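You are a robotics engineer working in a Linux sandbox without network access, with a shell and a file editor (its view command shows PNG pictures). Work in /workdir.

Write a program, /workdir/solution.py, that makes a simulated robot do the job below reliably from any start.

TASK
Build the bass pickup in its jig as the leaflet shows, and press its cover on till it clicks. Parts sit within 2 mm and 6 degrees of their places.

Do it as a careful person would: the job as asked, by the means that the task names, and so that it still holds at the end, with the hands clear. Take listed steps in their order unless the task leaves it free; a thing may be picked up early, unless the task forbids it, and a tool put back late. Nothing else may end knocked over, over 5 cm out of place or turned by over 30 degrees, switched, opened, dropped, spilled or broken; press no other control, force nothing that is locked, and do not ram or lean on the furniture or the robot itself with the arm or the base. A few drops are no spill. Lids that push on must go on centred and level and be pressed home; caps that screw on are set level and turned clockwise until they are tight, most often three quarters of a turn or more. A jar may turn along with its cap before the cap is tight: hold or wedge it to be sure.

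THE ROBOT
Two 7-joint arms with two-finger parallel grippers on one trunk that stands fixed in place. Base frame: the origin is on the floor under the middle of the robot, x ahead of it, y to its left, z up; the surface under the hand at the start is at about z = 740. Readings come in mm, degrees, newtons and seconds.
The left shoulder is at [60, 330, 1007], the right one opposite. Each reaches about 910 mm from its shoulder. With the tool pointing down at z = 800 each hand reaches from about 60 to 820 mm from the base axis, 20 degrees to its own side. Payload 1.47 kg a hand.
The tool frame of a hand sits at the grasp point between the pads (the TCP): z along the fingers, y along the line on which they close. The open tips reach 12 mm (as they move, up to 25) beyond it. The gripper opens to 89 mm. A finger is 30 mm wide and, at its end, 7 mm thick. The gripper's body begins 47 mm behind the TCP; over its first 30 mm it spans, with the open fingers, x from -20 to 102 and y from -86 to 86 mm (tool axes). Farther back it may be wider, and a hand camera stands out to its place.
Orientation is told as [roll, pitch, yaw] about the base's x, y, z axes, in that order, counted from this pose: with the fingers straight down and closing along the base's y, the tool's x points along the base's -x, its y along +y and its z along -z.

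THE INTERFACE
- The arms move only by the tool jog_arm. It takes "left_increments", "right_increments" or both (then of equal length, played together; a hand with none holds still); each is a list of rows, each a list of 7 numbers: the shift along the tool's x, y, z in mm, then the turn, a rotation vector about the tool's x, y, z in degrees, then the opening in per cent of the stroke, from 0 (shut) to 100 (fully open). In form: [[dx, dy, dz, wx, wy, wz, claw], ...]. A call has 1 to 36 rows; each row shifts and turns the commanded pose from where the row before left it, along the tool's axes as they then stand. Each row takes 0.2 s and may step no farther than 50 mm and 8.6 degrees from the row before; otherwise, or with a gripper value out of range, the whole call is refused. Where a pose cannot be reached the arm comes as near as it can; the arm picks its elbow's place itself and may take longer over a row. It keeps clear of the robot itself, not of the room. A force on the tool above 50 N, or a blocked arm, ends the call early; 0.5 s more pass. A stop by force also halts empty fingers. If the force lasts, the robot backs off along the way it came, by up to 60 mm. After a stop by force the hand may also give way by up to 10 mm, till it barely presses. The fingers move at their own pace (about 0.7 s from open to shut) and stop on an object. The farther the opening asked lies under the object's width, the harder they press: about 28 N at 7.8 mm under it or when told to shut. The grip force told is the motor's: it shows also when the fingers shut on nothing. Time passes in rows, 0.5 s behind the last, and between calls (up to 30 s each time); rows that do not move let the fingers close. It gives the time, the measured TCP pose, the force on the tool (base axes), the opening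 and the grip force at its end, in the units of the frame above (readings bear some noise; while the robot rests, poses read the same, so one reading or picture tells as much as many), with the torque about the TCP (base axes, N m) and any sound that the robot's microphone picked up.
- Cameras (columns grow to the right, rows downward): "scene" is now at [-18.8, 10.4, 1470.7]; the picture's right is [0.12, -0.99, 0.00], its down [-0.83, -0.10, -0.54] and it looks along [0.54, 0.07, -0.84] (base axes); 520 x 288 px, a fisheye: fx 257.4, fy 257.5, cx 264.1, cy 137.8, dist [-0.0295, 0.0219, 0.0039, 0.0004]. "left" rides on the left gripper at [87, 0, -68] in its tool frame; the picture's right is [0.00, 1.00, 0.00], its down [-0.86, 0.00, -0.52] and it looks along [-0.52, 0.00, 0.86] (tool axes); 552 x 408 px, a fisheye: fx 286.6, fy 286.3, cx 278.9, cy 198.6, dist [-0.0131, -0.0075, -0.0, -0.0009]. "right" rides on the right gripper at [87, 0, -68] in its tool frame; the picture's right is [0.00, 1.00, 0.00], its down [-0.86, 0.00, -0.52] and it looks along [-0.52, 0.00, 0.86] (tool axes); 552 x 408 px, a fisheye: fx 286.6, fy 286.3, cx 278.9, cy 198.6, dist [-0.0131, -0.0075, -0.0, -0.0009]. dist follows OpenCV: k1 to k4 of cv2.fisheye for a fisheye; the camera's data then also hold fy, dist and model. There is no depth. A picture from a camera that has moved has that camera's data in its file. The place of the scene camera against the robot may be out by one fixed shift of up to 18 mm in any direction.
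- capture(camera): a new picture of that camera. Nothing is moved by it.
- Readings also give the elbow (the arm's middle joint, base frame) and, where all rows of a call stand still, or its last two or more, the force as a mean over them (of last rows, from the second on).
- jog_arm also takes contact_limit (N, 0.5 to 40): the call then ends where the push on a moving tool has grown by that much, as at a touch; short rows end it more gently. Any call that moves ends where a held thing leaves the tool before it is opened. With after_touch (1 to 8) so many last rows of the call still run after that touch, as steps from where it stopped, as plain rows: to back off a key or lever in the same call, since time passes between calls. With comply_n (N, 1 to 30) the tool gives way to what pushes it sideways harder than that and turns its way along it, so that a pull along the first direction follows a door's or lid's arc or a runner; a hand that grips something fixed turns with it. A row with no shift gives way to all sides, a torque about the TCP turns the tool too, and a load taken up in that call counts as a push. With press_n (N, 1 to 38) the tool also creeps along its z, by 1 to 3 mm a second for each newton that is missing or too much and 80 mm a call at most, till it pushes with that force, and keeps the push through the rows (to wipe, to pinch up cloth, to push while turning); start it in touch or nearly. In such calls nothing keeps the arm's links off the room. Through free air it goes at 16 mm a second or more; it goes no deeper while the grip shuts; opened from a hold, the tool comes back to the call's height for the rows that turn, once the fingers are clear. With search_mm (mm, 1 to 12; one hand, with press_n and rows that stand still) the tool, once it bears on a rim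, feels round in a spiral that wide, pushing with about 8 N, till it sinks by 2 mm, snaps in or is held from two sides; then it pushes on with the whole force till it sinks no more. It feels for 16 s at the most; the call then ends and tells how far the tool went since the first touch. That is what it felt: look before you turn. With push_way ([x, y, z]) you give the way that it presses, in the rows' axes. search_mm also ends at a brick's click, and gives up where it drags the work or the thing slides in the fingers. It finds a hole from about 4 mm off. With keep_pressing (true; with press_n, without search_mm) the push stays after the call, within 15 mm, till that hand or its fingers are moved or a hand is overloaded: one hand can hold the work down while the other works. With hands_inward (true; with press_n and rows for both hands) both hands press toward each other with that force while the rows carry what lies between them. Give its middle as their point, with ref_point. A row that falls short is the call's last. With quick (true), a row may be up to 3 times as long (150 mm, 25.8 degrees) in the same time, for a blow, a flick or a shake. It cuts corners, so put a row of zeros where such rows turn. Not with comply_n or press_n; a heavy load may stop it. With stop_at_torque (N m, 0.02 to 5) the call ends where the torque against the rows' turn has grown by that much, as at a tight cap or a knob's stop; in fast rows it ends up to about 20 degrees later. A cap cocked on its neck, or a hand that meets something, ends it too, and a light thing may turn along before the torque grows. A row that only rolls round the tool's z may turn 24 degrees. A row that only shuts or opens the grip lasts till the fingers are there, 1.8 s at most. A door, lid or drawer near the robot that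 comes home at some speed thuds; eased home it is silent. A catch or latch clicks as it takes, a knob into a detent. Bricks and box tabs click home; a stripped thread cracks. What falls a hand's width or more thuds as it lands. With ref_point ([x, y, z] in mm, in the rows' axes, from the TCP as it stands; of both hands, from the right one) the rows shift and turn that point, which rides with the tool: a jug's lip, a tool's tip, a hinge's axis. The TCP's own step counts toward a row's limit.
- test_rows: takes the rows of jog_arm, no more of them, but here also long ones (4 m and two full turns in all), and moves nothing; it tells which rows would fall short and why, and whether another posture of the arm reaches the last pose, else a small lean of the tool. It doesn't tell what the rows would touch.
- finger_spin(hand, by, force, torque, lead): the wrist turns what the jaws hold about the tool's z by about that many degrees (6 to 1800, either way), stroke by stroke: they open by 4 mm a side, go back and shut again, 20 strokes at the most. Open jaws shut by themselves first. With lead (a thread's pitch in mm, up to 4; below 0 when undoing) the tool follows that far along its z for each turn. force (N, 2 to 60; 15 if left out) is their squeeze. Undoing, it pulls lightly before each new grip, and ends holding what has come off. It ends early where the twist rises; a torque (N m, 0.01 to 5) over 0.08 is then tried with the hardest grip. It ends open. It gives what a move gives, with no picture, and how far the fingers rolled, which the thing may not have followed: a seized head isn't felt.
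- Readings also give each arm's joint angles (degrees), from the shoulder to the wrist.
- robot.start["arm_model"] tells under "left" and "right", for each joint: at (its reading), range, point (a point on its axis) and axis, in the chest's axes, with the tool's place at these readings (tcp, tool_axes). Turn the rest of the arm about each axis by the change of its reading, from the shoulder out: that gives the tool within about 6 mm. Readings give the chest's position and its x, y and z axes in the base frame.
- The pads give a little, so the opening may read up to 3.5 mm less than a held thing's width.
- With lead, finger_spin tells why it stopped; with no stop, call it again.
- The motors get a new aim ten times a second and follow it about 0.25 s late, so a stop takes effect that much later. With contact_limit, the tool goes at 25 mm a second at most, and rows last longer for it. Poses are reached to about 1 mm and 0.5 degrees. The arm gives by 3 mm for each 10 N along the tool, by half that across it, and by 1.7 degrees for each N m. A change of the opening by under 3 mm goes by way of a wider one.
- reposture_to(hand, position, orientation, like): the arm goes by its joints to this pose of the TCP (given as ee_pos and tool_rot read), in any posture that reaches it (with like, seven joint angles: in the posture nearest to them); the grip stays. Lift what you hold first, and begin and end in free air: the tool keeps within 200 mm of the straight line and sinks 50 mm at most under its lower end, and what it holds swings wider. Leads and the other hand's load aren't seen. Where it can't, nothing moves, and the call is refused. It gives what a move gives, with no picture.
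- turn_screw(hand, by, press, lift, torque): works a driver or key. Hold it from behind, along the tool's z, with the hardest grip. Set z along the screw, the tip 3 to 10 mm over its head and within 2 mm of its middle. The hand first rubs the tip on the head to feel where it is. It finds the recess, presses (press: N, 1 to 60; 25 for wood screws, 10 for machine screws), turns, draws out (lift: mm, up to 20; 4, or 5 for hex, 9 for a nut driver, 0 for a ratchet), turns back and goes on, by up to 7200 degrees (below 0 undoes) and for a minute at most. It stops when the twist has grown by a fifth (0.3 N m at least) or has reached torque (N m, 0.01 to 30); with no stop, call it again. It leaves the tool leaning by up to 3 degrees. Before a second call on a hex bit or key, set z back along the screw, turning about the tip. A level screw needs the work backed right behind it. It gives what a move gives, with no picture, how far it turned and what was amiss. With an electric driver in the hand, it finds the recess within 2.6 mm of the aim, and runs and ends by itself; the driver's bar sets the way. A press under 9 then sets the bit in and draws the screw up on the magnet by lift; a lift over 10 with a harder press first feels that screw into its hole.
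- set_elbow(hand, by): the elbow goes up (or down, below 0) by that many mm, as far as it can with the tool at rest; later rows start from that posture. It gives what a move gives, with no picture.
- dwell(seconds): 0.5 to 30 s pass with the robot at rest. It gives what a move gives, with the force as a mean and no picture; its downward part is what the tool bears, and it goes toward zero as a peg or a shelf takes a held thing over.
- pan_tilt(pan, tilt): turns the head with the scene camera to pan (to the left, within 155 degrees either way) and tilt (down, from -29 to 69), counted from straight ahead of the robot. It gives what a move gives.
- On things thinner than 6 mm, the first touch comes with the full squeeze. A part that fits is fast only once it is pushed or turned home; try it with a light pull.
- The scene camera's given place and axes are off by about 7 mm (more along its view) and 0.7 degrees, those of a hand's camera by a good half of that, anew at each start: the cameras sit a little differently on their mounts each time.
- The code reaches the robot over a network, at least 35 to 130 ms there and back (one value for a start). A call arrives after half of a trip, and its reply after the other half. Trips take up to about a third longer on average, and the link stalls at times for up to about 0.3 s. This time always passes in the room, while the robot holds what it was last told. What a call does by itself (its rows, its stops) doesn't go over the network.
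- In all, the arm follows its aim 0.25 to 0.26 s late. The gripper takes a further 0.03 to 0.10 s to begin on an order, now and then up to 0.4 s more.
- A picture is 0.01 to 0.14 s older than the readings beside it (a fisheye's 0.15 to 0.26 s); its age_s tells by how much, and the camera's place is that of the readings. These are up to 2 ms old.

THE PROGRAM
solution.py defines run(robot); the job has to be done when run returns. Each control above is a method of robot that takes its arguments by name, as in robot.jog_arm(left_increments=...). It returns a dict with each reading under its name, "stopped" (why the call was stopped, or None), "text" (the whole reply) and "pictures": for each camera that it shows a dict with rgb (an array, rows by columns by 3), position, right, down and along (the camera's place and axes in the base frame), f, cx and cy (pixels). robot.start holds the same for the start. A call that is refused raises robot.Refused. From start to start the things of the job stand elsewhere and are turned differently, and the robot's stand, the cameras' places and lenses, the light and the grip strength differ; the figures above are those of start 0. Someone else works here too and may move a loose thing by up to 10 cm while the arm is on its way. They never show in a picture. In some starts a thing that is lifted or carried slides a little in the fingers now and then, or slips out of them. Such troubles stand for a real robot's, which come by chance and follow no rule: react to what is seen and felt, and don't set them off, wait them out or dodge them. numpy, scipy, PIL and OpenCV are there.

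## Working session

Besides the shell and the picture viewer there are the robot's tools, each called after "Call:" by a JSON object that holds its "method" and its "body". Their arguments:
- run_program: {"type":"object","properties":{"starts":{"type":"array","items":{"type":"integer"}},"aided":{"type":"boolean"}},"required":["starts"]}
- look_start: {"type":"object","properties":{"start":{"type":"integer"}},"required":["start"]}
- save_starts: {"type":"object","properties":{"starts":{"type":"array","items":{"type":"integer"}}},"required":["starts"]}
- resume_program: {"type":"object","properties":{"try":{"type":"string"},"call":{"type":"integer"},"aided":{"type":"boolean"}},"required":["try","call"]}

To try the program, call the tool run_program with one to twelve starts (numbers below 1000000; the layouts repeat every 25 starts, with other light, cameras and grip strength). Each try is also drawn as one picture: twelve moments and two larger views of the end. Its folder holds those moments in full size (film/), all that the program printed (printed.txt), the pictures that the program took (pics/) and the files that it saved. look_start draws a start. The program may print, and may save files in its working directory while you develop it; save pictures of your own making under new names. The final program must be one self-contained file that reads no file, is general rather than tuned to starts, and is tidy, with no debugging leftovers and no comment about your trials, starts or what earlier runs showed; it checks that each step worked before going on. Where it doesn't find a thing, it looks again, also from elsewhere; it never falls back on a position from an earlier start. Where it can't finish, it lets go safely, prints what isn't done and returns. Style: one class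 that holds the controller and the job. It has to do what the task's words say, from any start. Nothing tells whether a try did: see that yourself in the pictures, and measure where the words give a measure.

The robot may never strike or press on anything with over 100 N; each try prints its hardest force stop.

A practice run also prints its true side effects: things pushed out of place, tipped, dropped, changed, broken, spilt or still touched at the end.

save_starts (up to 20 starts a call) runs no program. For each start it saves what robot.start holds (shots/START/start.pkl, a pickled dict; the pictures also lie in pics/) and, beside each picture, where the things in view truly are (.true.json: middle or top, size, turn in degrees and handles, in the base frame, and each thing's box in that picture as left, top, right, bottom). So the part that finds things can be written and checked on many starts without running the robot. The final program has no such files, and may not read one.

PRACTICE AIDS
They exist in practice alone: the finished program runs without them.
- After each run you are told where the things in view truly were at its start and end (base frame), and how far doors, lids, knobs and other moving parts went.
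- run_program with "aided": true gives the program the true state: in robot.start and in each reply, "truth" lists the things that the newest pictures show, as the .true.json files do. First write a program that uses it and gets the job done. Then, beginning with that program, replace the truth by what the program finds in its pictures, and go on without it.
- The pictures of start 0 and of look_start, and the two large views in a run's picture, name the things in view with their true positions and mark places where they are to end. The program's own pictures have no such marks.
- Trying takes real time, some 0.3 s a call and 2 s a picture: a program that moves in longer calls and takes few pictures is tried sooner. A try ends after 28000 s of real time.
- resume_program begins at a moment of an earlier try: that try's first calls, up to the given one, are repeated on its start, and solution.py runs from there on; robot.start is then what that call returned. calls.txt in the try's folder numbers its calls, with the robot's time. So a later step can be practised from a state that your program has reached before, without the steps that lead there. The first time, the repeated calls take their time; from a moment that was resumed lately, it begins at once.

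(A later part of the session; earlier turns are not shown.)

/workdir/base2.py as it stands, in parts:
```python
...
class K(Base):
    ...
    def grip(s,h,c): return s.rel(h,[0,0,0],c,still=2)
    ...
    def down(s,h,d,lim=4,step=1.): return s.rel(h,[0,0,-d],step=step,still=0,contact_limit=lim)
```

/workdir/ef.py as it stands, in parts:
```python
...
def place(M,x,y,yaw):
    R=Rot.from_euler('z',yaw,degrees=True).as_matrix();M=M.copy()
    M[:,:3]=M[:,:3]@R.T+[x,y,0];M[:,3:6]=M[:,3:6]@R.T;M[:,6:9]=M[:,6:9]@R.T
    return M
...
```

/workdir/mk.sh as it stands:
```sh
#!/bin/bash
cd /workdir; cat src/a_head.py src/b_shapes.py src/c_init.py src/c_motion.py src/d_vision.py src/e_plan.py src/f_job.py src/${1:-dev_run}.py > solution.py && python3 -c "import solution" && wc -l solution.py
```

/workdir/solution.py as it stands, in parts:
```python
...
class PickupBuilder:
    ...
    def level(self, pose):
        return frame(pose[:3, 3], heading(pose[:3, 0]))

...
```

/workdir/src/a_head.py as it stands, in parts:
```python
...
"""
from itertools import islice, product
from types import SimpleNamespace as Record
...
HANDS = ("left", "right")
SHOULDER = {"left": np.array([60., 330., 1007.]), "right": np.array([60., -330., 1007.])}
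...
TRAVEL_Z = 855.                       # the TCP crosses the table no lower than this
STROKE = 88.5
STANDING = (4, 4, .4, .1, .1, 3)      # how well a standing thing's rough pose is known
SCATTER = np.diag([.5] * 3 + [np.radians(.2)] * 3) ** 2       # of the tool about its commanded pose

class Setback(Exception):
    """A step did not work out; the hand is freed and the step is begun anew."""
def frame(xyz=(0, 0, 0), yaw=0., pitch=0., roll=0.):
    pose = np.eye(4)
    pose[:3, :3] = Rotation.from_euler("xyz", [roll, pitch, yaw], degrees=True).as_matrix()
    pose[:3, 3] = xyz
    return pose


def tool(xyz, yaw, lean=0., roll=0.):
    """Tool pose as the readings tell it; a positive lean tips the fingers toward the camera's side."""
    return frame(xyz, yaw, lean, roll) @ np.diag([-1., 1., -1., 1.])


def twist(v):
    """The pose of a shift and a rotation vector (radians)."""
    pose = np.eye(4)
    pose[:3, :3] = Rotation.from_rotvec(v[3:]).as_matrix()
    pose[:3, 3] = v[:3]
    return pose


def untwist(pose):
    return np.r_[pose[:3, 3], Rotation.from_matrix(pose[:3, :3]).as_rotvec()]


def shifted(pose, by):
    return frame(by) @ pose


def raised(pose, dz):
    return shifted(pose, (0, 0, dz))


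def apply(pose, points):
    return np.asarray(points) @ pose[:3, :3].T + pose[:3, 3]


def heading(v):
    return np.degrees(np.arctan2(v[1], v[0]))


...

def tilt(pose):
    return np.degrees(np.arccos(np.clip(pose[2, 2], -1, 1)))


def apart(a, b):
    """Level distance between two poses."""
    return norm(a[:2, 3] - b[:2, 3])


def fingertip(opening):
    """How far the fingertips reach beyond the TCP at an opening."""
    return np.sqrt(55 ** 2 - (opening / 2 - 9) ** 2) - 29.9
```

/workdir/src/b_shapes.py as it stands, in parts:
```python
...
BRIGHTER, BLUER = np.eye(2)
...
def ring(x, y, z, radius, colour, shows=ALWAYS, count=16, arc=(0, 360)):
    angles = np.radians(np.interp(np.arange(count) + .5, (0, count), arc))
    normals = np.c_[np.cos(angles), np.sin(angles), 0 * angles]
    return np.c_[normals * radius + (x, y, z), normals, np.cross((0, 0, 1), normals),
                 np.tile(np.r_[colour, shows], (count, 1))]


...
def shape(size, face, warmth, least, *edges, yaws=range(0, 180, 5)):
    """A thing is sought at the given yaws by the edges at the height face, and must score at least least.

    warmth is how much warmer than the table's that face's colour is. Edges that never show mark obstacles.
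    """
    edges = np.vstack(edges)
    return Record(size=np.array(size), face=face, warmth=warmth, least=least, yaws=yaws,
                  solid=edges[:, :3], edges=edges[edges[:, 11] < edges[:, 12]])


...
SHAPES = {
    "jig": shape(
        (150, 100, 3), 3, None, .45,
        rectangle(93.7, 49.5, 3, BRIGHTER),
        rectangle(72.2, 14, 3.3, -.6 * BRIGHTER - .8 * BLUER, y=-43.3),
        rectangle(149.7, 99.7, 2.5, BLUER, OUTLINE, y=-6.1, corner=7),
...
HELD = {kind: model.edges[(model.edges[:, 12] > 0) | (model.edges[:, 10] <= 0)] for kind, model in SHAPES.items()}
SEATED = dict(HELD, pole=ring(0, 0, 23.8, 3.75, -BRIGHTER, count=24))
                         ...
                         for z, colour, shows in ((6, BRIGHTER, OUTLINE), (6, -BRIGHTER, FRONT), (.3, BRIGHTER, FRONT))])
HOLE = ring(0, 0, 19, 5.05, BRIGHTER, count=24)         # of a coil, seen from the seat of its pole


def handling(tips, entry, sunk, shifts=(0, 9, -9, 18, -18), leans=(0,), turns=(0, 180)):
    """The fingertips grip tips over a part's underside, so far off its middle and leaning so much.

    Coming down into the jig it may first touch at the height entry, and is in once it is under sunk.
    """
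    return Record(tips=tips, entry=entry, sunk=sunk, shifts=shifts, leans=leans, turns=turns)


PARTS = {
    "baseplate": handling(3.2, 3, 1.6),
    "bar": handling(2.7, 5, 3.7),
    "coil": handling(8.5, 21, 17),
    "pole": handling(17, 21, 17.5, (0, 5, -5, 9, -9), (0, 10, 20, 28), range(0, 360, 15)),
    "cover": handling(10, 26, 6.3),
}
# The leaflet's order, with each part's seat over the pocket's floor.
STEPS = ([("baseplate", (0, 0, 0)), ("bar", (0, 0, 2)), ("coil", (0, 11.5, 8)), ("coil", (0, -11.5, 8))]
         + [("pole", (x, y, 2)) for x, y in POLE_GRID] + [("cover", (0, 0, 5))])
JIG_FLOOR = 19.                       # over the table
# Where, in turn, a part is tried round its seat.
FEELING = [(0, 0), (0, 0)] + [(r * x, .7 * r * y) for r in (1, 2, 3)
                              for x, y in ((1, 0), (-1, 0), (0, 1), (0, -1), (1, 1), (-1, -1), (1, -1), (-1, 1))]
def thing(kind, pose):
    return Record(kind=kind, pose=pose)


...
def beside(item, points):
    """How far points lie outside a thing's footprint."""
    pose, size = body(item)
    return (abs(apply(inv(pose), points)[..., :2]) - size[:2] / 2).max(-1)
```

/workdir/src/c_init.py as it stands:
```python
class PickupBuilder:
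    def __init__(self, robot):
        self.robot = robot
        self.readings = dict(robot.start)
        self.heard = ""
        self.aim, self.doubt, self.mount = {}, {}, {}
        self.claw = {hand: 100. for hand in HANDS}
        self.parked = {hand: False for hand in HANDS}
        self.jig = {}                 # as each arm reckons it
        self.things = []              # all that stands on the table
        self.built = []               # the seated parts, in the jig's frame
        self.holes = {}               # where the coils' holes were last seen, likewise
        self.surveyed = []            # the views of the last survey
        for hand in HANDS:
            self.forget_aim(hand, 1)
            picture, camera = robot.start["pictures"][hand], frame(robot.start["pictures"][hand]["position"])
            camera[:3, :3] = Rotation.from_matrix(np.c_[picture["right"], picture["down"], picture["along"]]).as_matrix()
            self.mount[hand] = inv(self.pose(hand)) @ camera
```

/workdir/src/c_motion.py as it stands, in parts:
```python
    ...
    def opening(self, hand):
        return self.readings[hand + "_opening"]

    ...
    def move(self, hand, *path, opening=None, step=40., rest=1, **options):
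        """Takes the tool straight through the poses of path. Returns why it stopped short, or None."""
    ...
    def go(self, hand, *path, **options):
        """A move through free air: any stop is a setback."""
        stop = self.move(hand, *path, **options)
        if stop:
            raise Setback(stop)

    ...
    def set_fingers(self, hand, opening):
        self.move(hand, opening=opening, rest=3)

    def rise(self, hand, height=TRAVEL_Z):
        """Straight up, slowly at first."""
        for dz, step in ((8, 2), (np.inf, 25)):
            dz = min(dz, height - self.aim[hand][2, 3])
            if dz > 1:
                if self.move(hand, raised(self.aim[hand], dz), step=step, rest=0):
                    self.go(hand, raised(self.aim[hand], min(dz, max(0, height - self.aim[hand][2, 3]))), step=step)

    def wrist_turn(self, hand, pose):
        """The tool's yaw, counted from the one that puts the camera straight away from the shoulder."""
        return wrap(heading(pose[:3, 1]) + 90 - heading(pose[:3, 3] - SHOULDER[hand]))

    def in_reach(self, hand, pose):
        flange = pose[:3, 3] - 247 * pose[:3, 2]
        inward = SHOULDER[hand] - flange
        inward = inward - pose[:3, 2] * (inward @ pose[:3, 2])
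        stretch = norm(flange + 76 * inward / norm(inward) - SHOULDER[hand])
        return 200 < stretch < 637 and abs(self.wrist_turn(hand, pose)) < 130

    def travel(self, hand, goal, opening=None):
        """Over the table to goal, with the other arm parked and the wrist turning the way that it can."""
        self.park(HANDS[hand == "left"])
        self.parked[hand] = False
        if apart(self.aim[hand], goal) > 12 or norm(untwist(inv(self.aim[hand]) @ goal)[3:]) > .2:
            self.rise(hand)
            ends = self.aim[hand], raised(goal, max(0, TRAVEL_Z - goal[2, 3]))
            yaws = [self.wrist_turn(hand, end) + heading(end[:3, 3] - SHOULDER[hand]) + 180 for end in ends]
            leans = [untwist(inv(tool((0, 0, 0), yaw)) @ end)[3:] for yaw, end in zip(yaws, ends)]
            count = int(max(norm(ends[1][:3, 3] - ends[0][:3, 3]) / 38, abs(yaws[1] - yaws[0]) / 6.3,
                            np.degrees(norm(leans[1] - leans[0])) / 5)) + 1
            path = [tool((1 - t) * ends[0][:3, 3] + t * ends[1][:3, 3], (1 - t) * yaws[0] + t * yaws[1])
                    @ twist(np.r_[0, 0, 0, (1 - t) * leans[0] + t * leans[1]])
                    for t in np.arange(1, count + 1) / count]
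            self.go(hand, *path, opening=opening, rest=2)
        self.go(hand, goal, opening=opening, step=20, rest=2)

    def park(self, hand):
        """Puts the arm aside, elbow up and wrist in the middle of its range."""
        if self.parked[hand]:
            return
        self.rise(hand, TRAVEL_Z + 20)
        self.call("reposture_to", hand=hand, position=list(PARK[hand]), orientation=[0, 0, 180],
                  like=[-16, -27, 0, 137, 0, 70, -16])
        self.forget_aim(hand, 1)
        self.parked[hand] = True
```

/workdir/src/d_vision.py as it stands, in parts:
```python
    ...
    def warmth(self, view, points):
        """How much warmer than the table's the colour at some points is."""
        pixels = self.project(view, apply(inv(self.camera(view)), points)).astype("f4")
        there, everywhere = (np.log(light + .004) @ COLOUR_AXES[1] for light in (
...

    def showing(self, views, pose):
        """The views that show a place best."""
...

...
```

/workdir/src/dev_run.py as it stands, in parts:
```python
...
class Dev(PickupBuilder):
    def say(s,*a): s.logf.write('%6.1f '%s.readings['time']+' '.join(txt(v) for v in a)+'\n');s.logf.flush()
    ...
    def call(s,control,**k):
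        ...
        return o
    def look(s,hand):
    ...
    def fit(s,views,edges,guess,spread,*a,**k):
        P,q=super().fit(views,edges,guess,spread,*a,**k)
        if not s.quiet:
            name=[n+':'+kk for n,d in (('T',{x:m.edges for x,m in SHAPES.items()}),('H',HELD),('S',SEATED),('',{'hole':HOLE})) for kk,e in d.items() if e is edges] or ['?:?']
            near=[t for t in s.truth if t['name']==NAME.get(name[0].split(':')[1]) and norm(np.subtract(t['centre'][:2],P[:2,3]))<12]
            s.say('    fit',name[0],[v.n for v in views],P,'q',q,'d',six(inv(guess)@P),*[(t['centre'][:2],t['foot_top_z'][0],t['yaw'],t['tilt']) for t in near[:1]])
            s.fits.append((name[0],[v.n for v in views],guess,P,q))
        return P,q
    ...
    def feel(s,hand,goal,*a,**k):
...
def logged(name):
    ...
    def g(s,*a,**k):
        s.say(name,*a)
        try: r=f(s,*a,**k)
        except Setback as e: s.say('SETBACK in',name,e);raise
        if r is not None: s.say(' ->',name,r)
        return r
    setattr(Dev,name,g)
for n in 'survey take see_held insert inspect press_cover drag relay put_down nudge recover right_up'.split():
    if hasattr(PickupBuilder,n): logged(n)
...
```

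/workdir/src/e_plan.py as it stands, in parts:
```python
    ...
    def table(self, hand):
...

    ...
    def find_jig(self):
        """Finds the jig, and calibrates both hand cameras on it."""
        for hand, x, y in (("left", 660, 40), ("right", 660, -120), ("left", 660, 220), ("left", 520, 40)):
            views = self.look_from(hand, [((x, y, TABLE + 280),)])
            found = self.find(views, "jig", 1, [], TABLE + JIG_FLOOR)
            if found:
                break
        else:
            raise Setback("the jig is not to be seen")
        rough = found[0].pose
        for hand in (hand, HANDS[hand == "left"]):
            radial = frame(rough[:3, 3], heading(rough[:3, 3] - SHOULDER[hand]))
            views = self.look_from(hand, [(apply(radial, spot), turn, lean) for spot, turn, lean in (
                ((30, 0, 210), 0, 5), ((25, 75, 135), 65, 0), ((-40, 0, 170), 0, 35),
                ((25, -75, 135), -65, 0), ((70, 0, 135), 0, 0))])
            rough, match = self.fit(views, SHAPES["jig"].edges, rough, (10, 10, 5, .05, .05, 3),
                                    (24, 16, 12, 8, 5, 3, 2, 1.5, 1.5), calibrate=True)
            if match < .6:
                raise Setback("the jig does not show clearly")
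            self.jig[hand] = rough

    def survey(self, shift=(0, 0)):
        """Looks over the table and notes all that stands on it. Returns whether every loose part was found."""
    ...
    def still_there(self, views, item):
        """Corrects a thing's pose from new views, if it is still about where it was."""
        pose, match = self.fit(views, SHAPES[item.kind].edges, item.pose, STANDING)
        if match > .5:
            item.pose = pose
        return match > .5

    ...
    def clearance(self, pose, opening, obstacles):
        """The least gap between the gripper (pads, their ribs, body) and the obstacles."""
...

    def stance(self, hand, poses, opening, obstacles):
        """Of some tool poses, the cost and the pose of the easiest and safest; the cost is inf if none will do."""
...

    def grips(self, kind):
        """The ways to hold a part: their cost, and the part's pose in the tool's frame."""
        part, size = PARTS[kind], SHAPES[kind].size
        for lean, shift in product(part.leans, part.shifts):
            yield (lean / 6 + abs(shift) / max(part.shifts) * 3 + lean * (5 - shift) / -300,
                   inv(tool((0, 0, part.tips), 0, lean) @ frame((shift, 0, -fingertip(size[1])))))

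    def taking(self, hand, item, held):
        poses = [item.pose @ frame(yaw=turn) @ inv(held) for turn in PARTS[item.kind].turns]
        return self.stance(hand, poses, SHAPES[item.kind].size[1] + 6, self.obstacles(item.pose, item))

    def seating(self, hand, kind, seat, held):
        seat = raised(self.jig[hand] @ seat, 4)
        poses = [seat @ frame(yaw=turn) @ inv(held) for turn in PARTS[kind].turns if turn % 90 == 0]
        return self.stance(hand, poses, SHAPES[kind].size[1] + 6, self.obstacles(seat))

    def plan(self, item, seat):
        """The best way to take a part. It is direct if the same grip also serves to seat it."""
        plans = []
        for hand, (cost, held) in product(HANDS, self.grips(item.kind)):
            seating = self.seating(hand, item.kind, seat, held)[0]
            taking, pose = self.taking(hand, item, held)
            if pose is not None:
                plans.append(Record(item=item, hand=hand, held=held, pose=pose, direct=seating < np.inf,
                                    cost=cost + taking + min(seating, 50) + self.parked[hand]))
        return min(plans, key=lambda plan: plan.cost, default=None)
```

View /workdir/runs/019_start26/film.png

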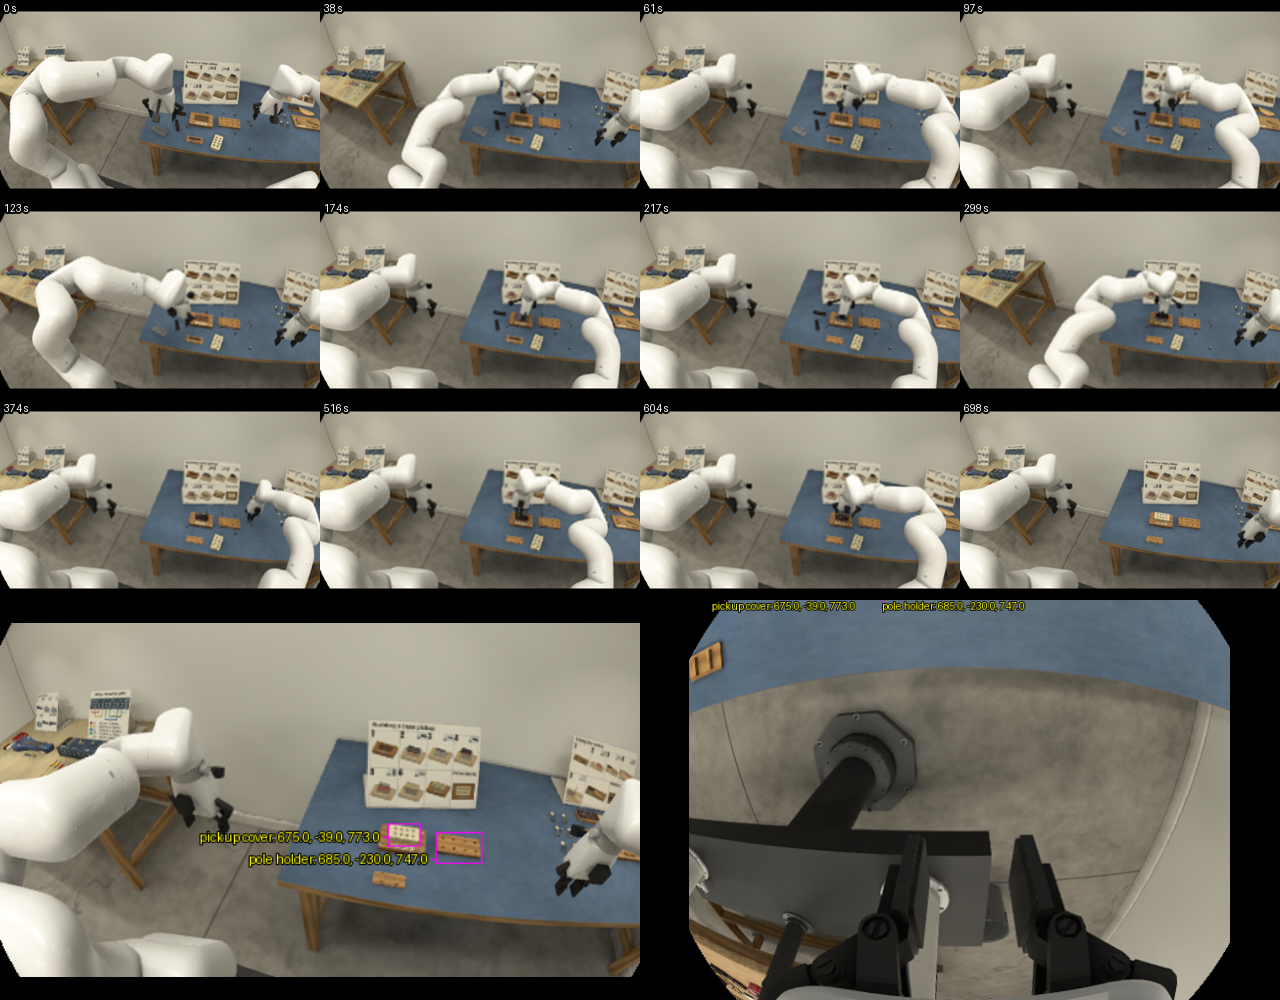

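```bash
cd /workdir; cp -r src src_v1; python3 - <<'E'
def sub(p,a,b):
    s=open(p).read();assert a in s,(p,a);open(p,'w').write(s.replace(a,b))
# ---- shapes
p='src/b_shapes.py'
sub(p,'HOLE = ring(0, 0, 19, 5.05, BRIGHTER, count=24)         # of a coil, seen from the seat of its pole\n','')
sub(p,'''def handling(tips, entry, sunk, shifts=(0, 9, -9, 18, -18), leans=(0,), turns=(0, 180)):
    """The fingertips grip tips over a part's underside, so far off its middle and leaning so much.

    Coming down into the jig it may first touch at the height entry, and is in once it is under sunk.
    """
    return Record(tips=tips, entry=entry, sunk=sunk, shifts=shifts, leans=leans, turns=turns)


PARTS = {
    "baseplate": handling(3.2, 3, 1.6),
    "bar": handling(2.7, 5, 3.7),
    "coil": handling(8.5, 21, 17),
    "pole": handling(17, 21, 17.5, (0, 5, -5, 9, -9), (0, 10, 20, 28), range(0, 360, 15)),
    "cover": handling(10, 26, 6.3),
}''','''def handling(tips, entry, sunk, floor=0, shifts=(0, 9, -9, 18, -18), leans=(0,), turns=(0, 180)):
    """The fingertips grip tips over a part's underside, so far off its middle and leaning so much.

    Coming down into the jig it may first touch at the height entry, and is in once it is under sunk.
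    The fingers go no lower than floor.
    """
    return Record(tips=tips, entry=entry, sunk=sunk, floor=floor, shifts=shifts, leans=leans, turns=turns)


PARTS = {
    "baseplate": handling(3.2, 3, 1.6),
    "bar": handling(2.7, 5, 3.7, shifts=(0, 9, -9)),
    "coil": handling(8.5, 21, 17),
    "pole": handling(17, 21, 17.5, 27, (0, 5, -5, 9, -9, 12, -12), (0, 10, 20, 28), range(0, 360, 15)),
    "cover": handling(10, 26, 6.3),
}''')
sub(p,'''FEELING = [(0, 0), (0, 0)] + [(r * x, .7 * r * y) for r in (1, 2, 3)''','''FEELING = [(0, 0), (0, 0)] + [(r * x, .7 * r * y) for r in (1, 2)''')
# ---- init
p='src/c_init.py'
sub(p,'''        self.holes = {}               # where the coils' holes were last seen, likewise
''','''        self.load = None              # the part in the fingers: its kind, the hand, its pose in the tool's frame
''')
# ---- motion
p='src/c_motion.py'
s=open(p).read()
a=s.index('    def travel(');b=s.index('    def park(')
s=s[:a]+'''    def safe(self, hand, pose):
        """A tool pose at the height at which it may cross the table, and drawn back from the leaflet."""
        height = TRAVEL_Z
        if self.load and self.load.hand == hand:
            underside = apply(pose @ self.load.pose, SHAPES[self.load.kind].corners)[:, 2].min()
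            near_jig = np.clip((190 - apart(pose, self.jig[hand])) / 40, 0, 1)
            height = pose[2, 3] - underside + self.table(hand) + 36 + 20 * near_jig
        pose = raised(pose, max(0, height - pose[2, 3]))
        leaflets = [item for item in self.things if item.kind == "leaflet"]
        while leaflets and self.clearance(pose, 0, apply(leaflets[0].pose, SHAPES["leaflet"].solid)) < 6:
            pose = shifted(pose, -4 * leaflets[0].pose[:3, 1])
        return pose

    def travel(self, hand, goal, opening=None):
        """Over the table to goal, with the other arm parked and the wrist turning the way that it can."""
        self.park(HANDS[hand == "left"])
        self.parked[hand] = False
        if apart(self.aim[hand], goal) > 12 or norm(untwist(inv(self.aim[hand]) @ goal)[3:]) > .2:
            self.rise(hand, self.safe(hand, self.aim[hand])[2, 3])
            ends = self.aim[hand], goal
            yaws = [self.wrist_turn(hand, end) + heading(end[:3, 3] - SHOULDER[hand]) + 180 for end in ends]
            leans = [untwist(inv(tool((0, 0, 0), yaw)) @ end)[3:] for yaw, end in zip(yaws, ends)]
            count = int(max(norm(ends[1][:3, 3] - ends[0][:3, 3]) / 33, abs(yaws[1] - yaws[0]) / 6.3,
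                            np.degrees(norm(leans[1] - leans[0])) / 5)) + 1
            path = [tool((1 - t) * ends[0][:3, 3] + t * ends[1][:3, 3], (1 - t) * yaws[0] + t * yaws[1])
                    @ twist(np.r_[0, 0, 0, (1 - t) * leans[0] + t * leans[1]])
                    for t in np.arange(1, count + 1) / count]
            path = [self.safe(hand, pose) for pose in path]
            self.go(hand, *path, opening=opening, rest=2)
            if np.allclose(path[-1], goal, atol=.01):
                return
        self.go(hand, goal, opening=opening, step=20, rest=2)

'''+s[b:]
open(p,'w').write(s)
p='src/b_shapes.py'
sub(p,'''    return Record(size=np.array(size), face=face, warmth=warmth, least=least, yaws=yaws,
                  solid=edges[:, :3], edges=edges[edges[:, 11] < edges[:, 12]])''','''    return Record(size=np.array(size), face=face, warmth=warmth, least=least, yaws=yaws,
                  corners=np.array(list(product((-.5, .5), (-.5, .5), (0, 1)))) * size,
                  solid=edges[:, :3], edges=edges[edges[:, 11] < edges[:, 12]])''')
# ---- planning
p='src/e_plan.py'
s=open(p).read()
a=s.index('    def grips(')
s=s[:a]+'''    def grips(self, kind):
        """The ways to hold a part, best first: their cost, and the part's pose in the tool's frame."""
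        part, size = PARTS[kind], SHAPES[kind].size
        return sorted(((lean / 6 + 3 * (shift / max(part.shifts)) ** 2 + abs(shift) / 10,
                        inv(tool((0, 0, part.tips), 0, lean) @ frame((shift, 0, -fingertip(size[1])))))
                       for lean, shift in product(part.leans, part.shifts)), key=lambda grip: grip[0])

    def stance_at(self, hand, item, held):
        """The cost and the tool pose of taking a part, or of putting it down."""
        poses = [item.pose @ frame(yaw=turn) @ inv(held) for turn in PARTS[item.kind].turns]
        return self.stance(hand, poses, SHAPES[item.kind].size[1] + 6, self.obstacles(item.pose, item))

    def seating(self, hand, kind, seat, held):
        """The cost of seating a held part, and the part's pose then."""
        part, width, jig = PARTS[kind], SHAPES[kind].size[1], self.jig[hand]
        sunk = raised(seat, part.sunk - seat[2, 3])
        if self.lowest(sunk @ inv(held), width) < max(part.floor + 1, 3.5):
            return np.inf, None
        poses = [jig @ raised(sunk, 3) @ frame(yaw=turn) @ inv(held) for turn in part.turns]
        cost, pose = self.stance(hand, poses, width + 6, self.obstacles(jig @ sunk))
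        return cost, None if pose is None else raised(pose @ held, seat[2, 3] - part.sunk - 3)

    def plan(self, item, seat):
        """The best way to take a part, or None. It is direct if the same grip also serves to seat it."""
        best = None
        for (cost, held), hand in product(self.grips(item.kind), HANDS):
            if best and best.cost < cost + 3:
                break
            taking, pose = self.stance_at(hand, item, held)
            if pose is not None:
                seating = self.seating(hand, item.kind, seat, held)[0]
                total = cost + taking + min(seating, 50) + self.parked[hand]
                if not best or total < best.cost:
                    best = Record(item=item, hand=hand, held=held, pose=pose, direct=seating < np.inf, cost=total)
        return best

    def room(self, item):
        """The gap between a thing and the nearest other one."""
        others = [apply(other.pose, SHAPES[other.kind].solid) for other in self.things if other is not item]
        others = np.vstack(others)
        return beside(item, others[others[:, 2] < item.pose[2, 3] + 40]).min()

    def bare(self, item):
        """Whether the last survey showed nothing but table where a thing would stand."""
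        views = self.showing(self.surveyed, item.pose)
        points = apply(item.pose, SHAPES[item.kind].corners[::2] * 1.2 + np.sign(SHAPES[item.kind].corners[::2]) * 10)
        return bool(views) and (self.warmth(views[0], np.vstack([points, item.pose[:3, 3]])) < .45).all()
'''
open(p,'w').write(s)
E
cat > src/f_job.py <<'E'
    # ------------------------------------------------------------------ handling

    def lowest(self, pose, opening):
        """The height of the fingers' lowest corner."""
        return apply(pose, [(x, 0, fingertip(opening)) for x in (-13, 13)])[:, 2].min()

    def come_over(self, hand, item, pose, opening):
        """Brings the tool over a pose at a thing, looking on the way whether that is still there."""
        top = max(self.table(hand) + 32, apply(item.pose, SHAPES[item.kind].corners)[:, 2].max() + 7)
        for dz, gap in ((TRAVEL_Z - pose[2, 3], STROKE), (top - self.lowest(pose, opening), opening)):
            before = item.pose
            self.travel(hand, raised(pose, dz), gap)
            if not self.still_there([self.look(hand)], item):
                raise Setback(f"the {item.kind} is no longer where it was")
            pose = level(item.pose) @ inv(level(before)) @ pose
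        return pose

    def take(self, plan):
        """Grips a part and lifts it."""
        item, hand, width = plan.item, plan.hand, SHAPES[plan.item.kind].size[1]
        grasp = self.come_over(hand, item, plan.pose, width + 6)
        if self.clearance(grasp, width + 6, self.obstacles(item.pose, item)) < .5:
            raise Setback(f"there is no room for the fingers at the {item.kind}")
        self.go(hand, raised(grasp, self.aim[hand][2, 3] - grasp[2, 3] - 4), step=3)
        if self.feel(hand, grasp, step=1.5):
            raise Setback(f"the fingers met something beside the {item.kind}")
        self.set_fingers(hand, 0)
        if not width - 4.5 < self.opening(hand) < width + 1.5:
            self.set_fingers(hand, max(width, self.opening(hand)) + 6)
            raise Setback(f"the fingers missed the {item.kind}")
        held = inv(self.pose(hand)) @ grasp @ plan.held
        held[1, 3] = 0
        self.things = [other for other in self.things if other is not item]
        self.load = Record(kind=item.kind, hand=hand, pose=held)
        self.go(hand, raised(self.aim[hand], 6), step=2, rest=0)

    def see_load(self):
        """Looks how the part lies in the fingers, where it can slide and swivel between the pads."""
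        load, view = self.load, self.look(self.load.hand)
        pinch, best = frame((0, 0, fingertip(self.opening(load.hand)) - 3)), (0, None)
        for x, z, swivel in product((0, -4, 4, -8, 8), (0, 3, 6), (0, -7, 7, -15, 15)):
            guess = view.tool @ pinch @ frame((x, 0, z), pitch=swivel) @ inv(pinch) @ load.pose
            pose, match = self.fit([view], HELD[load.kind], guess, (1.5, .3, .8, 1, 3, .5))
            if match > best[0] + .05:
                best = match, pose
            if match > .75:
                break
        if best[0] < .5:
            raise Setback(f"the {load.kind} does not show in the fingers")
        load.pose = inv(view.tool) @ best[1]

    def let_go(self):
        hand, width = self.load.hand, SHAPES[self.load.kind].size[1]
        self.set_fingers(hand, width + 6)
        self.load = None
        self.go(hand, raised(self.aim[hand], 10), step=3, rest=0)

    def put_down(self, seat):
        """Stands the held part on a free piece of the table, from which it can go straight into its seat."""
        load, hand = self.load, self.load.hand
        spots = sorted(product((-100, -125, -150, -175), range(-270, 241, 30)),
                       key=lambda spot: abs(spot[0] + 125) + abs(self.jig[hand][1, 3] + spot[1]))
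        for gap, (x, y), yaw in product((25, 12), spots, (90, 45, 135, 0)):
            item = thing(load.kind, frame(self.jig[hand][:3, 3] + (x, y, -JIG_FLOOR), yaw))
            if self.room(item) > gap and self.bare(item):
                pose = self.stance_at(hand, item, load.pose)[1]
                if pose is not None and getattr(self.plan(item, seat), "direct", False):
                    break
        else:
            raise Setback(f"there is no room to put the {load.kind} down")
        goal = pose @ load.pose
        self.travel(hand, raised(pose, 14))
        with suppress(Setback):
            self.see_load()
        self.go(hand, raised(goal, 8) @ inv(load.pose), step=5)
        if self.feel(hand, raised(goal, -4) @ inv(load.pose), 2):
            self.move(hand, raised(self.aim[hand], .3), rest=0)
        self.let_go()
        self.things.append(item)

    def drag(self, item, seat):
        """Slides a flat part, under the shut fingers, to where they can take it."""
        model, others = SHAPES[item.kind], self.things
        self.things = [other for other in others if other is not item]
        least, ways = min(self.room(item), 4) - .5, []
        for bearing in range(0, 360, 20):
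            for distance in range(5, 76, 5):
                way = apply(frame(yaw=bearing), (distance, 0, 0))
                moved = thing(item.kind, shifted(item.pose, way))
                if self.room(moved) < least:
                    break
                plan = distance % 15 == 0 and self.plan(moved, seat)
                if plan:
                    ways.append((plan.cost + distance / 20, way))
        self.things, options = others, []
        if ways:
            way = 1.2 * min(ways, key=lambda option: option[0])[1]
            own = apply(item.pose, model.solid[model.solid[:, 2] > model.face + 5])
            obstacles = np.vstack([self.obstacles(item.pose, item), own])
            for hand, lean, aside in product(HANDS, (0, 10, 20, 28), (0, -5, 5)):
                tip = frame((13 * (lean > 0), 0, -fingertip(0)))
                poses = [item.pose @ tool((0, aside, model.face), turn, lean) @ tip for turn in range(0, 360, 15)]
                cost, pose = self.stance(hand, [pose for pose in poses if self.in_reach(hand, shifted(pose, way))],
                                         0, obstacles)
                if pose is not None:
                    options.append((cost + lean / 5 + abs(aside) / 5, hand, pose))
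        if not options:
            raise Setback(f"the {item.kind} is out of the fingers' reach")
        _, hand, pose = min(options, key=lambda option: option[0])
        pose = self.come_over(hand, item, pose, 0)
        self.go(hand, raised(pose, 5), step=3)
        if self.feel(hand, raised(pose, -5)):
            pressed = raised(self.aim[hand], -2)
            self.move(hand, pressed, shifted(pressed, way), step=2)
        self.rise(hand)
        self.survey()

    # ------------------------------------------------------------------ assembling

    def seat_of(self, place):
        """A part's seat in the jig's frame, going by where the parts under it lie."""
        if STEPS[len(self.built)][0] == "pole":
            coil = level(self.built[2 + (place[1] < 0)].pose)
            return frame((*apply(coil, (place[0], 0, 0))[:2], place[2]))
        if self.built:
            plate = level(self.built[0].pose)
            return raised(plate, -plate[2, 3]) @ frame(place)
        return frame(place)

    def over_wood(self, hand, pose):
        """Shifts a tool pose so that the held pole shows against the jig's bare margin."""
        jig = self.jig[hand]
        eye, middle = (apply(inv(jig) @ pose, point)
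                       for point in (self.mount[hand][:3, 3], apply(self.load.pose, (0, 0, 12))))
        sight = middle - eye
        behind = middle + sight * (3 - middle[2]) / sight[2]
        spot = (0, 34) if abs(sight[0]) > abs(sight[1]) else (61 * np.sign(apply(inv(jig), SHOULDER[hand])[0]), -8)
        return shifted(pose, jig[:3, :3] @ (np.r_[spot, 3] - behind))

    def insert(self, seat):
        """Lowers the held part into its seat, feeling round for the way in, and lets it go."""
        load, hand, kind = self.load, self.load.hand, self.load.kind
        part, jig, width = PARTS[kind], self.jig[hand], SHAPES[kind].size[1]
        for seen in (False, True):
            goal = self.seating(hand, kind, seat, load.pose)[1]
            if goal is None:
                raise Setback(f"the {kind} cannot be seated as it is held")
            hover = raised(goal, part.entry + 10 - seat[2, 3]) @ inv(load.pose)
            if seen:
                self.travel(hand, hover)
            else:
                self.travel(hand, self.over_wood(hand, raised(hover, 2)) if kind == "pole" else hover)
                self.see_load()
        pose = goal @ inv(load.pose)
        end = max(-1, jig[2, 3] + part.floor - self.lowest(pose, width))
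        height = part.entry + 3 - seat[2, 3]
        for x, y in FEELING:
            aside = shifted(pose, jig[:3, :3] @ (x, y, 0))
            self.go(hand, raised(aside, height), step=2)
            touched = self.feel(hand, raised(aside, end))
            reached = (self.pose(hand) @ load.pose)[2, 3] - jig[2, 3]
            if touched:
                self.move(hand, raised(self.aim[hand], .5 if reached < part.sunk else 3), step=1.5, rest=0)
            if reached < part.sunk:
                return self.let_go()
            height = reached + 3 - seat[2, 3]
        raise Setback(f"the {kind} does not go into its seat")

    def inspect(self, hand, kind, seat):
        """Looks at a part that was just let go, and returns its pose in the jig's frame if it is seated."""
        jig = self.jig[hand]
        self.rise(hand, jig[2, 3] + 65)
        self.set_fingers(hand, STROKE)
        spread = {"pole": (.3, .3, 3, .1, .1, .1), "bar": (2, 2, .1, .1, .1, 2)}.get(kind, (2,) * 6)
        pose, match = self.fit([self.look(hand)], SEATED[kind], jig @ seat, spread)
        corners = SHAPES[kind].corners[::2]
        off = apply(inv(jig @ seat) @ pose, corners) - corners
        if match < .5 or abs(off[:, :2]).max() > 2.5 or off[:, 2].max() > 2.2:
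            raise Setback(f"the {kind} does not sit in its seat")
        return inv(jig) @ pose

    def press_cover(self):
        """Presses on the cover's margins, with rising force, till it clicks."""
        top = level(self.built[-1].pose) @ frame((0, 0, 20 + fingertip(37)))
        options = [(self.stance(hand, [self.jig[hand] @ top @ tool((0, 0, 0), turn) for turn in (0, 180)],
                                37, self.obstacles(self.jig[hand])), hand) for hand in HANDS]
        (_, pose), hand = min(options, key=lambda option: option[0][0] + self.parked[option[1]])
        self.travel(hand, raised(pose, 6), 37)
        self.feel(hand, raised(pose, -3))
        for force in (6, 12, 20, 30):
            self.move(hand, rest=6, press_n=force)
            if self.clicked() and force > 10:
                break
        self.rise(hand)
        if not self.clicked():
            raise Setback("the cover does not click")

    def clicked(self):
        return "snap" in self.heard or "click" in self.heard

    # ------------------------------------------------------------------ the job

    def next_seat(self):
        return self.seat_of(STEPS[len(self.built)][1])

    def step(self):
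        """Brings the next part into its seat, or at least to a better place on the table."""
        kind, seat = STEPS[len(self.built)][0], self.next_seat()
        items = sorted((item for item in self.things if item.kind == kind), key=lambda item: item.pose[0, 3])
        if not items:
            raise Setback(f"the {kind} is not to be seen")
        best = None
        for plan in filter(None, (self.plan(item, seat) for item in items)):
            best = plan if not best or plan.cost < best.cost else best
            if best.cost < 9:
                break
        if not best:
            return self.drag(items[0], seat)
        self.take(best)
        if not best.direct:
            return self.put_down(seat)
        self.heard = ""
        self.insert(seat)
        self.built.append(thing(kind, self.inspect(best.hand, kind, seat)))

    def free_hands(self):
        """Puts down what is still held, and lifts the hands clear."""
        if self.load:
            self.call("dwell", seconds=.5)
            if self.opening(self.load.hand) > 3:
                self.put_down(self.next_seat())
            self.load = None
        for hand in HANDS:
            self.rise(hand)

    def build(self):
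        setbacks, known = 0, False
        while setbacks < 6:
            count = len(self.built)
            try:
                self.free_hands()
                if len(self.jig) < 2:
                    self.find_jig()
                if count == len(STEPS):
                    self.press_cover()
                    break
                if not known:
                    self.survey(SURVEY_SHIFTS[setbacks % len(SURVEY_SHIFTS)])
                    known = True
                self.step()
            except (Setback, self.robot.Refused) as trouble:
                print("Setback:", trouble)
                setbacks, known = setbacks + 1, False
            if len(self.built) > count:
                setbacks = 0
        for hand in HANDS:
            self.park(hand)
E
python3 - <<'E'
def sub(p,a,b):
    s=open(p).read();assert a in s,(p,a);open(p,'w').write(s.replace(a,b))
p='/workdir/src/a_head.py'
sub(p,'from itertools import','from contextlib import suppress\nfrom itertools import')
sub(p,'def tilt(pose):\n    return np.degrees(np.arccos(np.clip(pose[2, 2], -1, 1)))','def level(pose):\n    return frame(pose[:3, 3], heading(pose[:3, 0]))')
sub(p,'SCATTER =','SURVEY_SHIFTS = ((0, 0), (0, 0), (-35, -60), (25, 60))\nSCATTER =')
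p='/workdir/src/e_plan.py'
sub(p,'''        pose, match = self.fit(views, SHAPES[item.kind].edges, item.pose, STANDING)
        if match > .5:
            item.pose = pose
''','''        pose, match = self.fit(views, SHAPES[item.kind].edges, item.pose, STANDING)
        if match > .5:
            item.pose = raised(pose, (item.pose[2, 3] - pose[2, 3]) / 2)
''')
p='/workdir/src/dev_run.py'
sub(p,",('',{'hole':HOLE})","")
sub(p,"'survey take see_held insert inspect press_cover drag relay put_down nudge recover right_up'","'survey take see_load insert inspect press_cover drag put_down nudge right_up'")
sub(p,"        if r is not None: s.say(' ->',name,r)","        if name=='see_load': s.say(' -> load',s.load.pose)\n        if r is not None: s.say(' ->',name,r)")
sub(p,"        s.say(name,*a)\n","        if name!='see_load': s.say(name,*a)\n")
E
grep -n "def park" -B3 -A12 src/c_motion.py | head -30; ./mk.sh
```

```text
126-                return
127-        self.go(hand, goal, opening=opening, step=20, rest=2)
128-
129:    def park(self, hand):
130-        """Puts the arm aside, elbow up and wrist in the middle of its range."""
131-        if self.parked[hand]:
132-            return
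133-        self.rise(hand, TRAVEL_Z + 20)
134-        self.call("reposture_to", hand=hand, position=list(PARK[hand]), orientation=[0, 0, 180],
135-                  like=[-16, -27, 0, 137, 0, 70, -16])
136-        self.forget_aim(hand, 1)
137-        self.parked[hand] = True
1019 solution.py
```

```bash
cd /workdir; python3 - <<'E'
def sub(p,a,b):
    s=open(p).read();assert a in s,(p,a);open(p,'w').write(s.replace(a,b))
p='/workdir/src/f_job.py'
sub(p,'''        for seen in (False, True):
            goal = self.seating(hand, kind, seat, load.pose)[1]
            if goal is None:
                raise Setback(f"the {kind} cannot be seated as it is held")
            hover = raised(goal, part.entry + 10 - seat[2, 3]) @ inv(load.pose)
            if seen:
                self.travel(hand, hover)
            else:
                self.travel(hand, self.over_wood(hand, raised(hover, 2)) if kind == "pole" else hover)
                self.see_load()
        pose = goal @ inv(load.pose)
''','''        goal = self.seating(hand, kind, seat, load.pose)[1]
        if goal is not None:
            hover = raised(goal, part.entry + 10 - seat[2, 3]) @ inv(load.pose)
            self.travel(hand, self.over_wood(hand, raised(hover, 2)) if kind == "pole" else hover)
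            self.see_load()
        if self.seating(hand, kind, seat, load.pose)[1] is None:
            raise Setback(f"the {kind} cannot be seated as it is held")
        pose = goal @ inv(load.pose)
        self.go(hand, raised(pose, part.entry + 10 - seat[2, 3]), step=15)
''')
sub(p,'''                if len(self.jig) < 2:
''','''                if len(self.jig) < 2:
''')
p='/workdir/src/e_plan.py'
sub(p,'''        """Finds the jig, and calibrates both hand cameras on it."""
''','''        """Finds the jig, and calibrates both hand cameras on it."""
        for hand in HANDS:
            self.park(hand)
''')
E
./mk.sh; cat > lg.sh <<'E'
#!/bin/bash
# short log of a run
for d in /workdir/runs/$1*; do echo "== $d"; grep -E "SETBACK|!!|drag|put_down|survey|Traceback|Error|right_up|nudge" $d/log.txt | cut -c1-${2:-200}; done
E
chmod +x lg.sh
```

```text
1019 solution.py
```

Call:
{"method": "run_program", "body": {"starts": [25,34,32], "aided": true}}

```text
start 25: the program ran to its end; ended at 994 s after 715 calls; force stops 0; side effects: none; picture: runs/020_start25/film.png
truly, at the start (base frame, mm): pickup baseplate middle [588.0, 238.0, 750.0], turned -102.0 degrees; ferrite bar middle [541.0, 103.0, 757.0], turned -97.0 degrees; wound coil middle [603.0, 36.0, 746.0], turned -95.0 degrees; wound coil middle [699.0, 322.0, 746.0], turned 147.0 degrees; pole piece middle [491.0, 215.0, 752.0], turned 129.0 degrees; pole piece middle [683.0, 192.0, 752.0], turned 156.0 degrees; pole piece middle [575.0, -75.0, 752.0], turned 37.0 degrees; pole piece middle [759.0, 115.0, 752.0], turned -86.0 degrees; pole piece middle [503.0, -90.0, 752.0], turned 81.0 degrees; pole piece middle [671.0, 261.0, 752.0], turned 5.0 degrees; pole piece middle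 [558.0, -3.0, 752.0], turned 38.0 degrees; pole piece middle [592.0, 159.0, 752.0], turned 63.0 degrees; pickup cover middle [531.0, -176.0, 750.0], turned 173.0 degrees; magnet rest middle [541.0, 103.0, 747.0], turned -97.0 degrees; pole holder middle [685.0, -130.0, 747.0], turned -90.0 degrees
truly, at the end (base frame, mm): pickup baseplate middle [675.0, 60.0, 769.0], turned 90.0 degrees; wound coil middle [686.0, 61.0, 773.0], turned -90.0 degrees; wound coil middle [663.0, 61.0, 773.0], turned 90.0 degrees; pole piece middle [686.0, 89.0, 773.0], turned 125.0 degrees; pole piece middle [584.0, 88.0, 745.0], turned -103.0 degrees; pole piece middle [680.0, 43.0, 785.0], turned 82.0 degrees; pole piece middle [663.0, 70.0, 773.0], turned -102.0 degrees; pole piece middle [686.0, 70.0, 773.0], turned 98.0 degrees; pole piece middle [663.0, 89.0, 773.0], turned -2.0 degrees; pole piece middle [686.0, 51.0, 773.0], turned 34.0 degrees; pole piece middle [686.0, 32.0, 773.0], turned 54.0 degrees; pickup cover middle [531.0, -176.0, 750.0], turned 173.0 degrees; magnet rest middle [541.0, 103.0, 747.0], turned -97.0 degrees
Setback: the jig is not to be seen
Setback: the jig is not to be seen
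Setback: the jig is not to be seen
Setback: the jig is not to be seen
Setback: the pole does not sit in its seat
Setback: the pole does not sit in its seat
Setback: the pole is not to be seen
Setback: the pole is not to be seen
Setback: the pole is not to be seen
Setback: the pole is not to be seen
Setback: the pole is not to be seen
Setback: the pole is not to be seen
built 10 robot time 993.5 real 800

start 34: the program ran to its end; ended at 602 s after 379 calls; force stops 0; side effects: none; picture: runs/020_start34/film.png
truly, at the start (base frame, mm): pickup baseplate middle [763.0, 191.0, 751.0], turned 95.0 degrees; ferrite bar middle [541.0, 116.0, 757.0], turned -88.0 degrees; wound coil middle [552.0, 224.0, 746.0], turned -63.0 degrees; wound coil middle [678.0, 325.0, 746.0], turned 13.0 degrees; pole piece middle [616.0, -40.0, 752.0], turned -25.0 degrees; pole piece middle [698.0, -210.0, 752.0], turned 152.0 degrees; pole piece middle [577.0, -125.0, 752.0], turned -109.0 degrees; pole piece middle [476.0, 66.0, 752.0], turned -150.0 degrees; pole piece middle [737.0, 99.0, 752.0], turned 177.0 degrees; pole piece middle [527.0, -106.0, 752.0], turned -122.0 degrees; pole piece middle [595.0, 97.0, 752.0], turned -7.0 degrees; pole piece middle [613.0, 62.0, 752.0], turned -104.0 degrees; pickup cover middle [518.0, -13.0, 750.0], turned 110.0 degrees; magnet rest middle [541.0, 116.0, 747.0], turned -88.0 degrees; pole holder middle [685.0, -80.0, 747.0], turned -90.0 degrees
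truly, at the end (base frame, mm): pickup baseplate middle [674.0, 110.0, 770.0], turned 90.0 degrees; ferrite bar middle [526.0, 115.0, 757.0], turned -89.0 degrees; wound coil middle [552.0, 224.0, 746.0], turned -63.0 degrees; wound coil middle [678.0, 325.0, 746.0], turned 13.0 degrees; pole piece middle [616.0, -40.0, 752.0], turned -25.0 degrees; pole piece middle [698.0, -210.0, 752.0], turned 152.0 degrees; pole piece middle [577.0, -125.0, 752.0], turned -109.0 degrees; pole piece middle [476.0, 66.0, 752.0], turned -150.0 degrees; pole piece middle [737.0, 99.0, 752.0], turned 177.0 degrees; pole piece middle [527.0, -106.0, 752.0], turned -122.0 degrees; pole piece middle [595.0, 97.0, 752.0], turned -7.0 degrees; pole piece middle [613.0, 62.0, 752.0], turned -104.0 degrees; pickup cover middle [518.0, -13.0, 750.0], turned 110.0 degrees; magnet rest middle [541.0, 116.0, 747.0], turned -88.0 degrees
Setback: the fingers missed the bar
Setback: the bar is no longer where it was
Setback: the bar is not to be seen
Setback: the bar is no longer where it was
Setback: the bar is no longer where it was
Setback: the bar is no longer where it was
built 1 robot time 601.7 real 473

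start 32: the program ran to its end; ended at 607 s after 440 calls; force stops 0; side effects: none; picture: runs/020_start32/film.png
truly, at the start (base frame, mm): pickup baseplate middle [421.0, 377.0, 750.0], turned 120.0 degrees; ferrite bar middle [471.0, 85.0, 757.0], turned -83.0 degrees; wound coil middle [536.0, 277.0, 746.0], turned 161.0 degrees; wound coil middle [456.0, 222.0, 746.0], turned 100.0 degrees; pole piece middle [469.0, -29.0, 752.0], turned 4.0 degrees; pole piece middle [547.0, 23.0, 752.0], turned -122.0 degrees; pole piece middle [662.0, -147.0, 752.0], turned -28.0 degrees; pole piece middle [641.0, -230.0, 752.0], turned 33.0 degrees; pole piece middle [502.0, -120.0, 752.0], turned 23.0 degrees; pole piece middle [399.0, 36.0, 752.0], turned -151.0 degrees; pole piece middle [661.0, -38.0, 752.0], turned -101.0 degrees; pickup cover middle [428.0, -178.0, 750.0], turned 84.0 degrees; pole holder middle [585.0, -80.0, 747.0], turned -90.0 degrees; magnet rest middle [471.0, 85.0, 747.0], turned -83.0 degrees; leaflet middle [802.0, 101.0, 873.0], turned -94.0 degrees
truly, at the end (base frame, mm): pickup baseplate middle [575.0, 110.0, 769.0], turned 90.0 degrees; wound coil middle [564.0, 110.0, 773.0], turned 90.0 degrees; wound coil middle [587.0, 110.0, 773.0], turned 90.0 degrees; pole piece middle [469.0, -29.0, 752.0], turned 4.0 degrees; pole piece middle [547.0, 23.0, 752.0], turned -122.0 degrees; pole piece middle [662.0, -147.0, 752.0], turned -28.0 degrees; pole piece middle [641.0, -230.0, 752.0], turned 33.0 degrees; pole piece middle [624.0, 95.0, 752.0], turned -132.0 degrees; pole piece middle [502.0, -120.0, 752.0], turned 23.0 degrees; pole piece middle [429.0, -6.0, 752.0], turned -149.0 degrees; pole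 piece middle [661.0, -38.0, 752.0], turned -101.0 degrees; pickup cover middle [428.0, -178.0, 750.0], turned 84.0 degrees; tuning machine middle [655.0, -524.0, 758.0], turned -90.0 degrees; tuning machine middle [655.0, -586.0, 758.0], turned -90.0 degrees; magnet rest middle [471.0, 85.0, 747.0], turned -83.0 degrees; tuning machine middle [737.0, -524.0, 758.0], turned -90.0 degrees
Setback: the bar is no longer where it was
Setback: the bar is out of the fingers' reach
Setback: the pole is no longer where it was
Setback: right hand out of reach, approached as far as the arm can
Setback: the pole is no longer where it was
Setback: the pole is no longer where it was
Setback: the pole is no longer where it was
Setback: the pole is no longer where it was
built 4 robot time 607.2 real 486
```

```bash
cd /workdir; ./lg.sh 020
```

```text
== /workdir/runs/020_start25
 185.3 survey [0, 0]
 219.0  -> survey True
 524.3 SETBACK in inspect the pole does not sit in its seat
 526.8 survey [0, 0]
 557.4  -> survey False
 716.1 SETBACK in inspect the pole does not sit in its seat
 718.5 survey [0, 0]
 748.9  -> survey False
 820.4 survey [0, 0]
 851.7  -> survey False
 851.7 survey [-35, -60]
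 885.2  -> survey False
 885.2 survey [25, 60]
 921.1  -> survey False
 921.1 survey [0, 0]
 954.1  -> survey False
 954.1 survey [0, 0]
 987.8  -> survey False
== /workdir/runs/020_start32
  88.6 survey [0, 0]
 119.9  -> survey False
 167.6 drag <kind=bar pose=[622.07 138.23 739.64  -0.     0.    89.58]> [ 0.18 -0.47  2.    0.    0.    0.02]
 173.6 SETBACK in drag the bar is no longer where it was
 173.6 survey [0, 0]
 203.8  -> survey False
 203.8 drag <kind=bar pose=[622.12 138.75 739.62  -0.    -0.    89.69]> [ 0.18 -0.47  2.    0.    0.    0.02]
 203.8 SETBACK in drag the bar is out of the fingers' reach
 203.8 survey [-35, -60]
 240.5  -> survey False
 363.0 SETBACK in take the pole is no longer where it was
 365.8 survey [0, 0]
 396.3  -> survey False
 422.4   !! jog_arm None None [[right hand out of reach, approached as far as the arm can, row 4 (row 4: the arm is stretched; short by 12.0 mm and 1.0 degrees)]] [right, [592.90, 119.50, 835.60], 9.7
 422.4 SETBACK in insert right hand out of reach, approached as far as the arm can
 423.4 put_down [-28.49  11.36   2.     0.     0.     0.  ]
 439.5 survey [-35, -60]
 468.4  -> survey False
 478.8 SETBACK in take the pole is no longer where it was
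 481.4 survey [25, 60]
 512.1  -> survey True
 518.8 SETBACK in take the pole is no longer where it was
 518.8 survey [0, 0]
 547.5  -> survey True
 558.5 SETBACK in take the pole is no longer where it was
 561.4 survey [0, 0]
 592.1  -> survey False
 602.7 SETBACK in take the pole is no longer where it was
== /workdir/runs/020_start34
  88.4 survey [0, 0]
 121.9  -> survey True
 121.9 drag <kind=baseplate pose=[762.64 191.08 741.25   0.01  -0.    94.81]> [0. 0. 0. 0. 0. 0.]
 146.0 survey
 177.8  -> survey True
 177.8 drag <kind=baseplate pose=[762.6  191.12 741.24  -0.     0.01  94.89]> [0. 0. 0. 0. 0. 0.]
 204.4 survey
 237.1  -> survey True
 237.1 drag <kind=baseplate pose=[762.86 191.51 740.98   0.    -0.    94.89]> [0. 0. 0. 0. 0. 0.]
 268.2 survey
 300.1  -> survey True
 361.2 SETBACK in take the fingers missed the bar
 363.8 survey [0, 0]
 397.3  -> survey True
 397.3 drag <kind=bar pose=[722.16 148.35 740.49  -0.     0.    90.13]> [ 0.08 -0.2   2.    0.    0.   -0.01]
 413.4 SETBACK in drag the bar is no longer where it was
 414.3 survey [-35, -60]
 446.7  -> survey False
 446.7 survey [25, 60]
 486.1  -> survey True
 498.5 SETBACK in take the bar is no longer where it was
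 498.5 survey [0, 0]
 531.2  -> survey True
 531.2 drag <kind=bar pose=[722.18 149.31 740.44   0.     0.    90.15]> [ 0.08 -0.2   2.    0.    0.   -0.01]
 547.3 SETBACK in drag the bar is no longer where it was
 547.3 survey [0, 0]
 580.8  -> survey True
 580.8 drag <kind=bar pose=[721.93 148.97 740.4    0.    -0.    90.16]> [ 0.08 -0.2   2.    0.    0.   -0.01]
 595.8 SETBACK in drag the bar is no longer where it was
```

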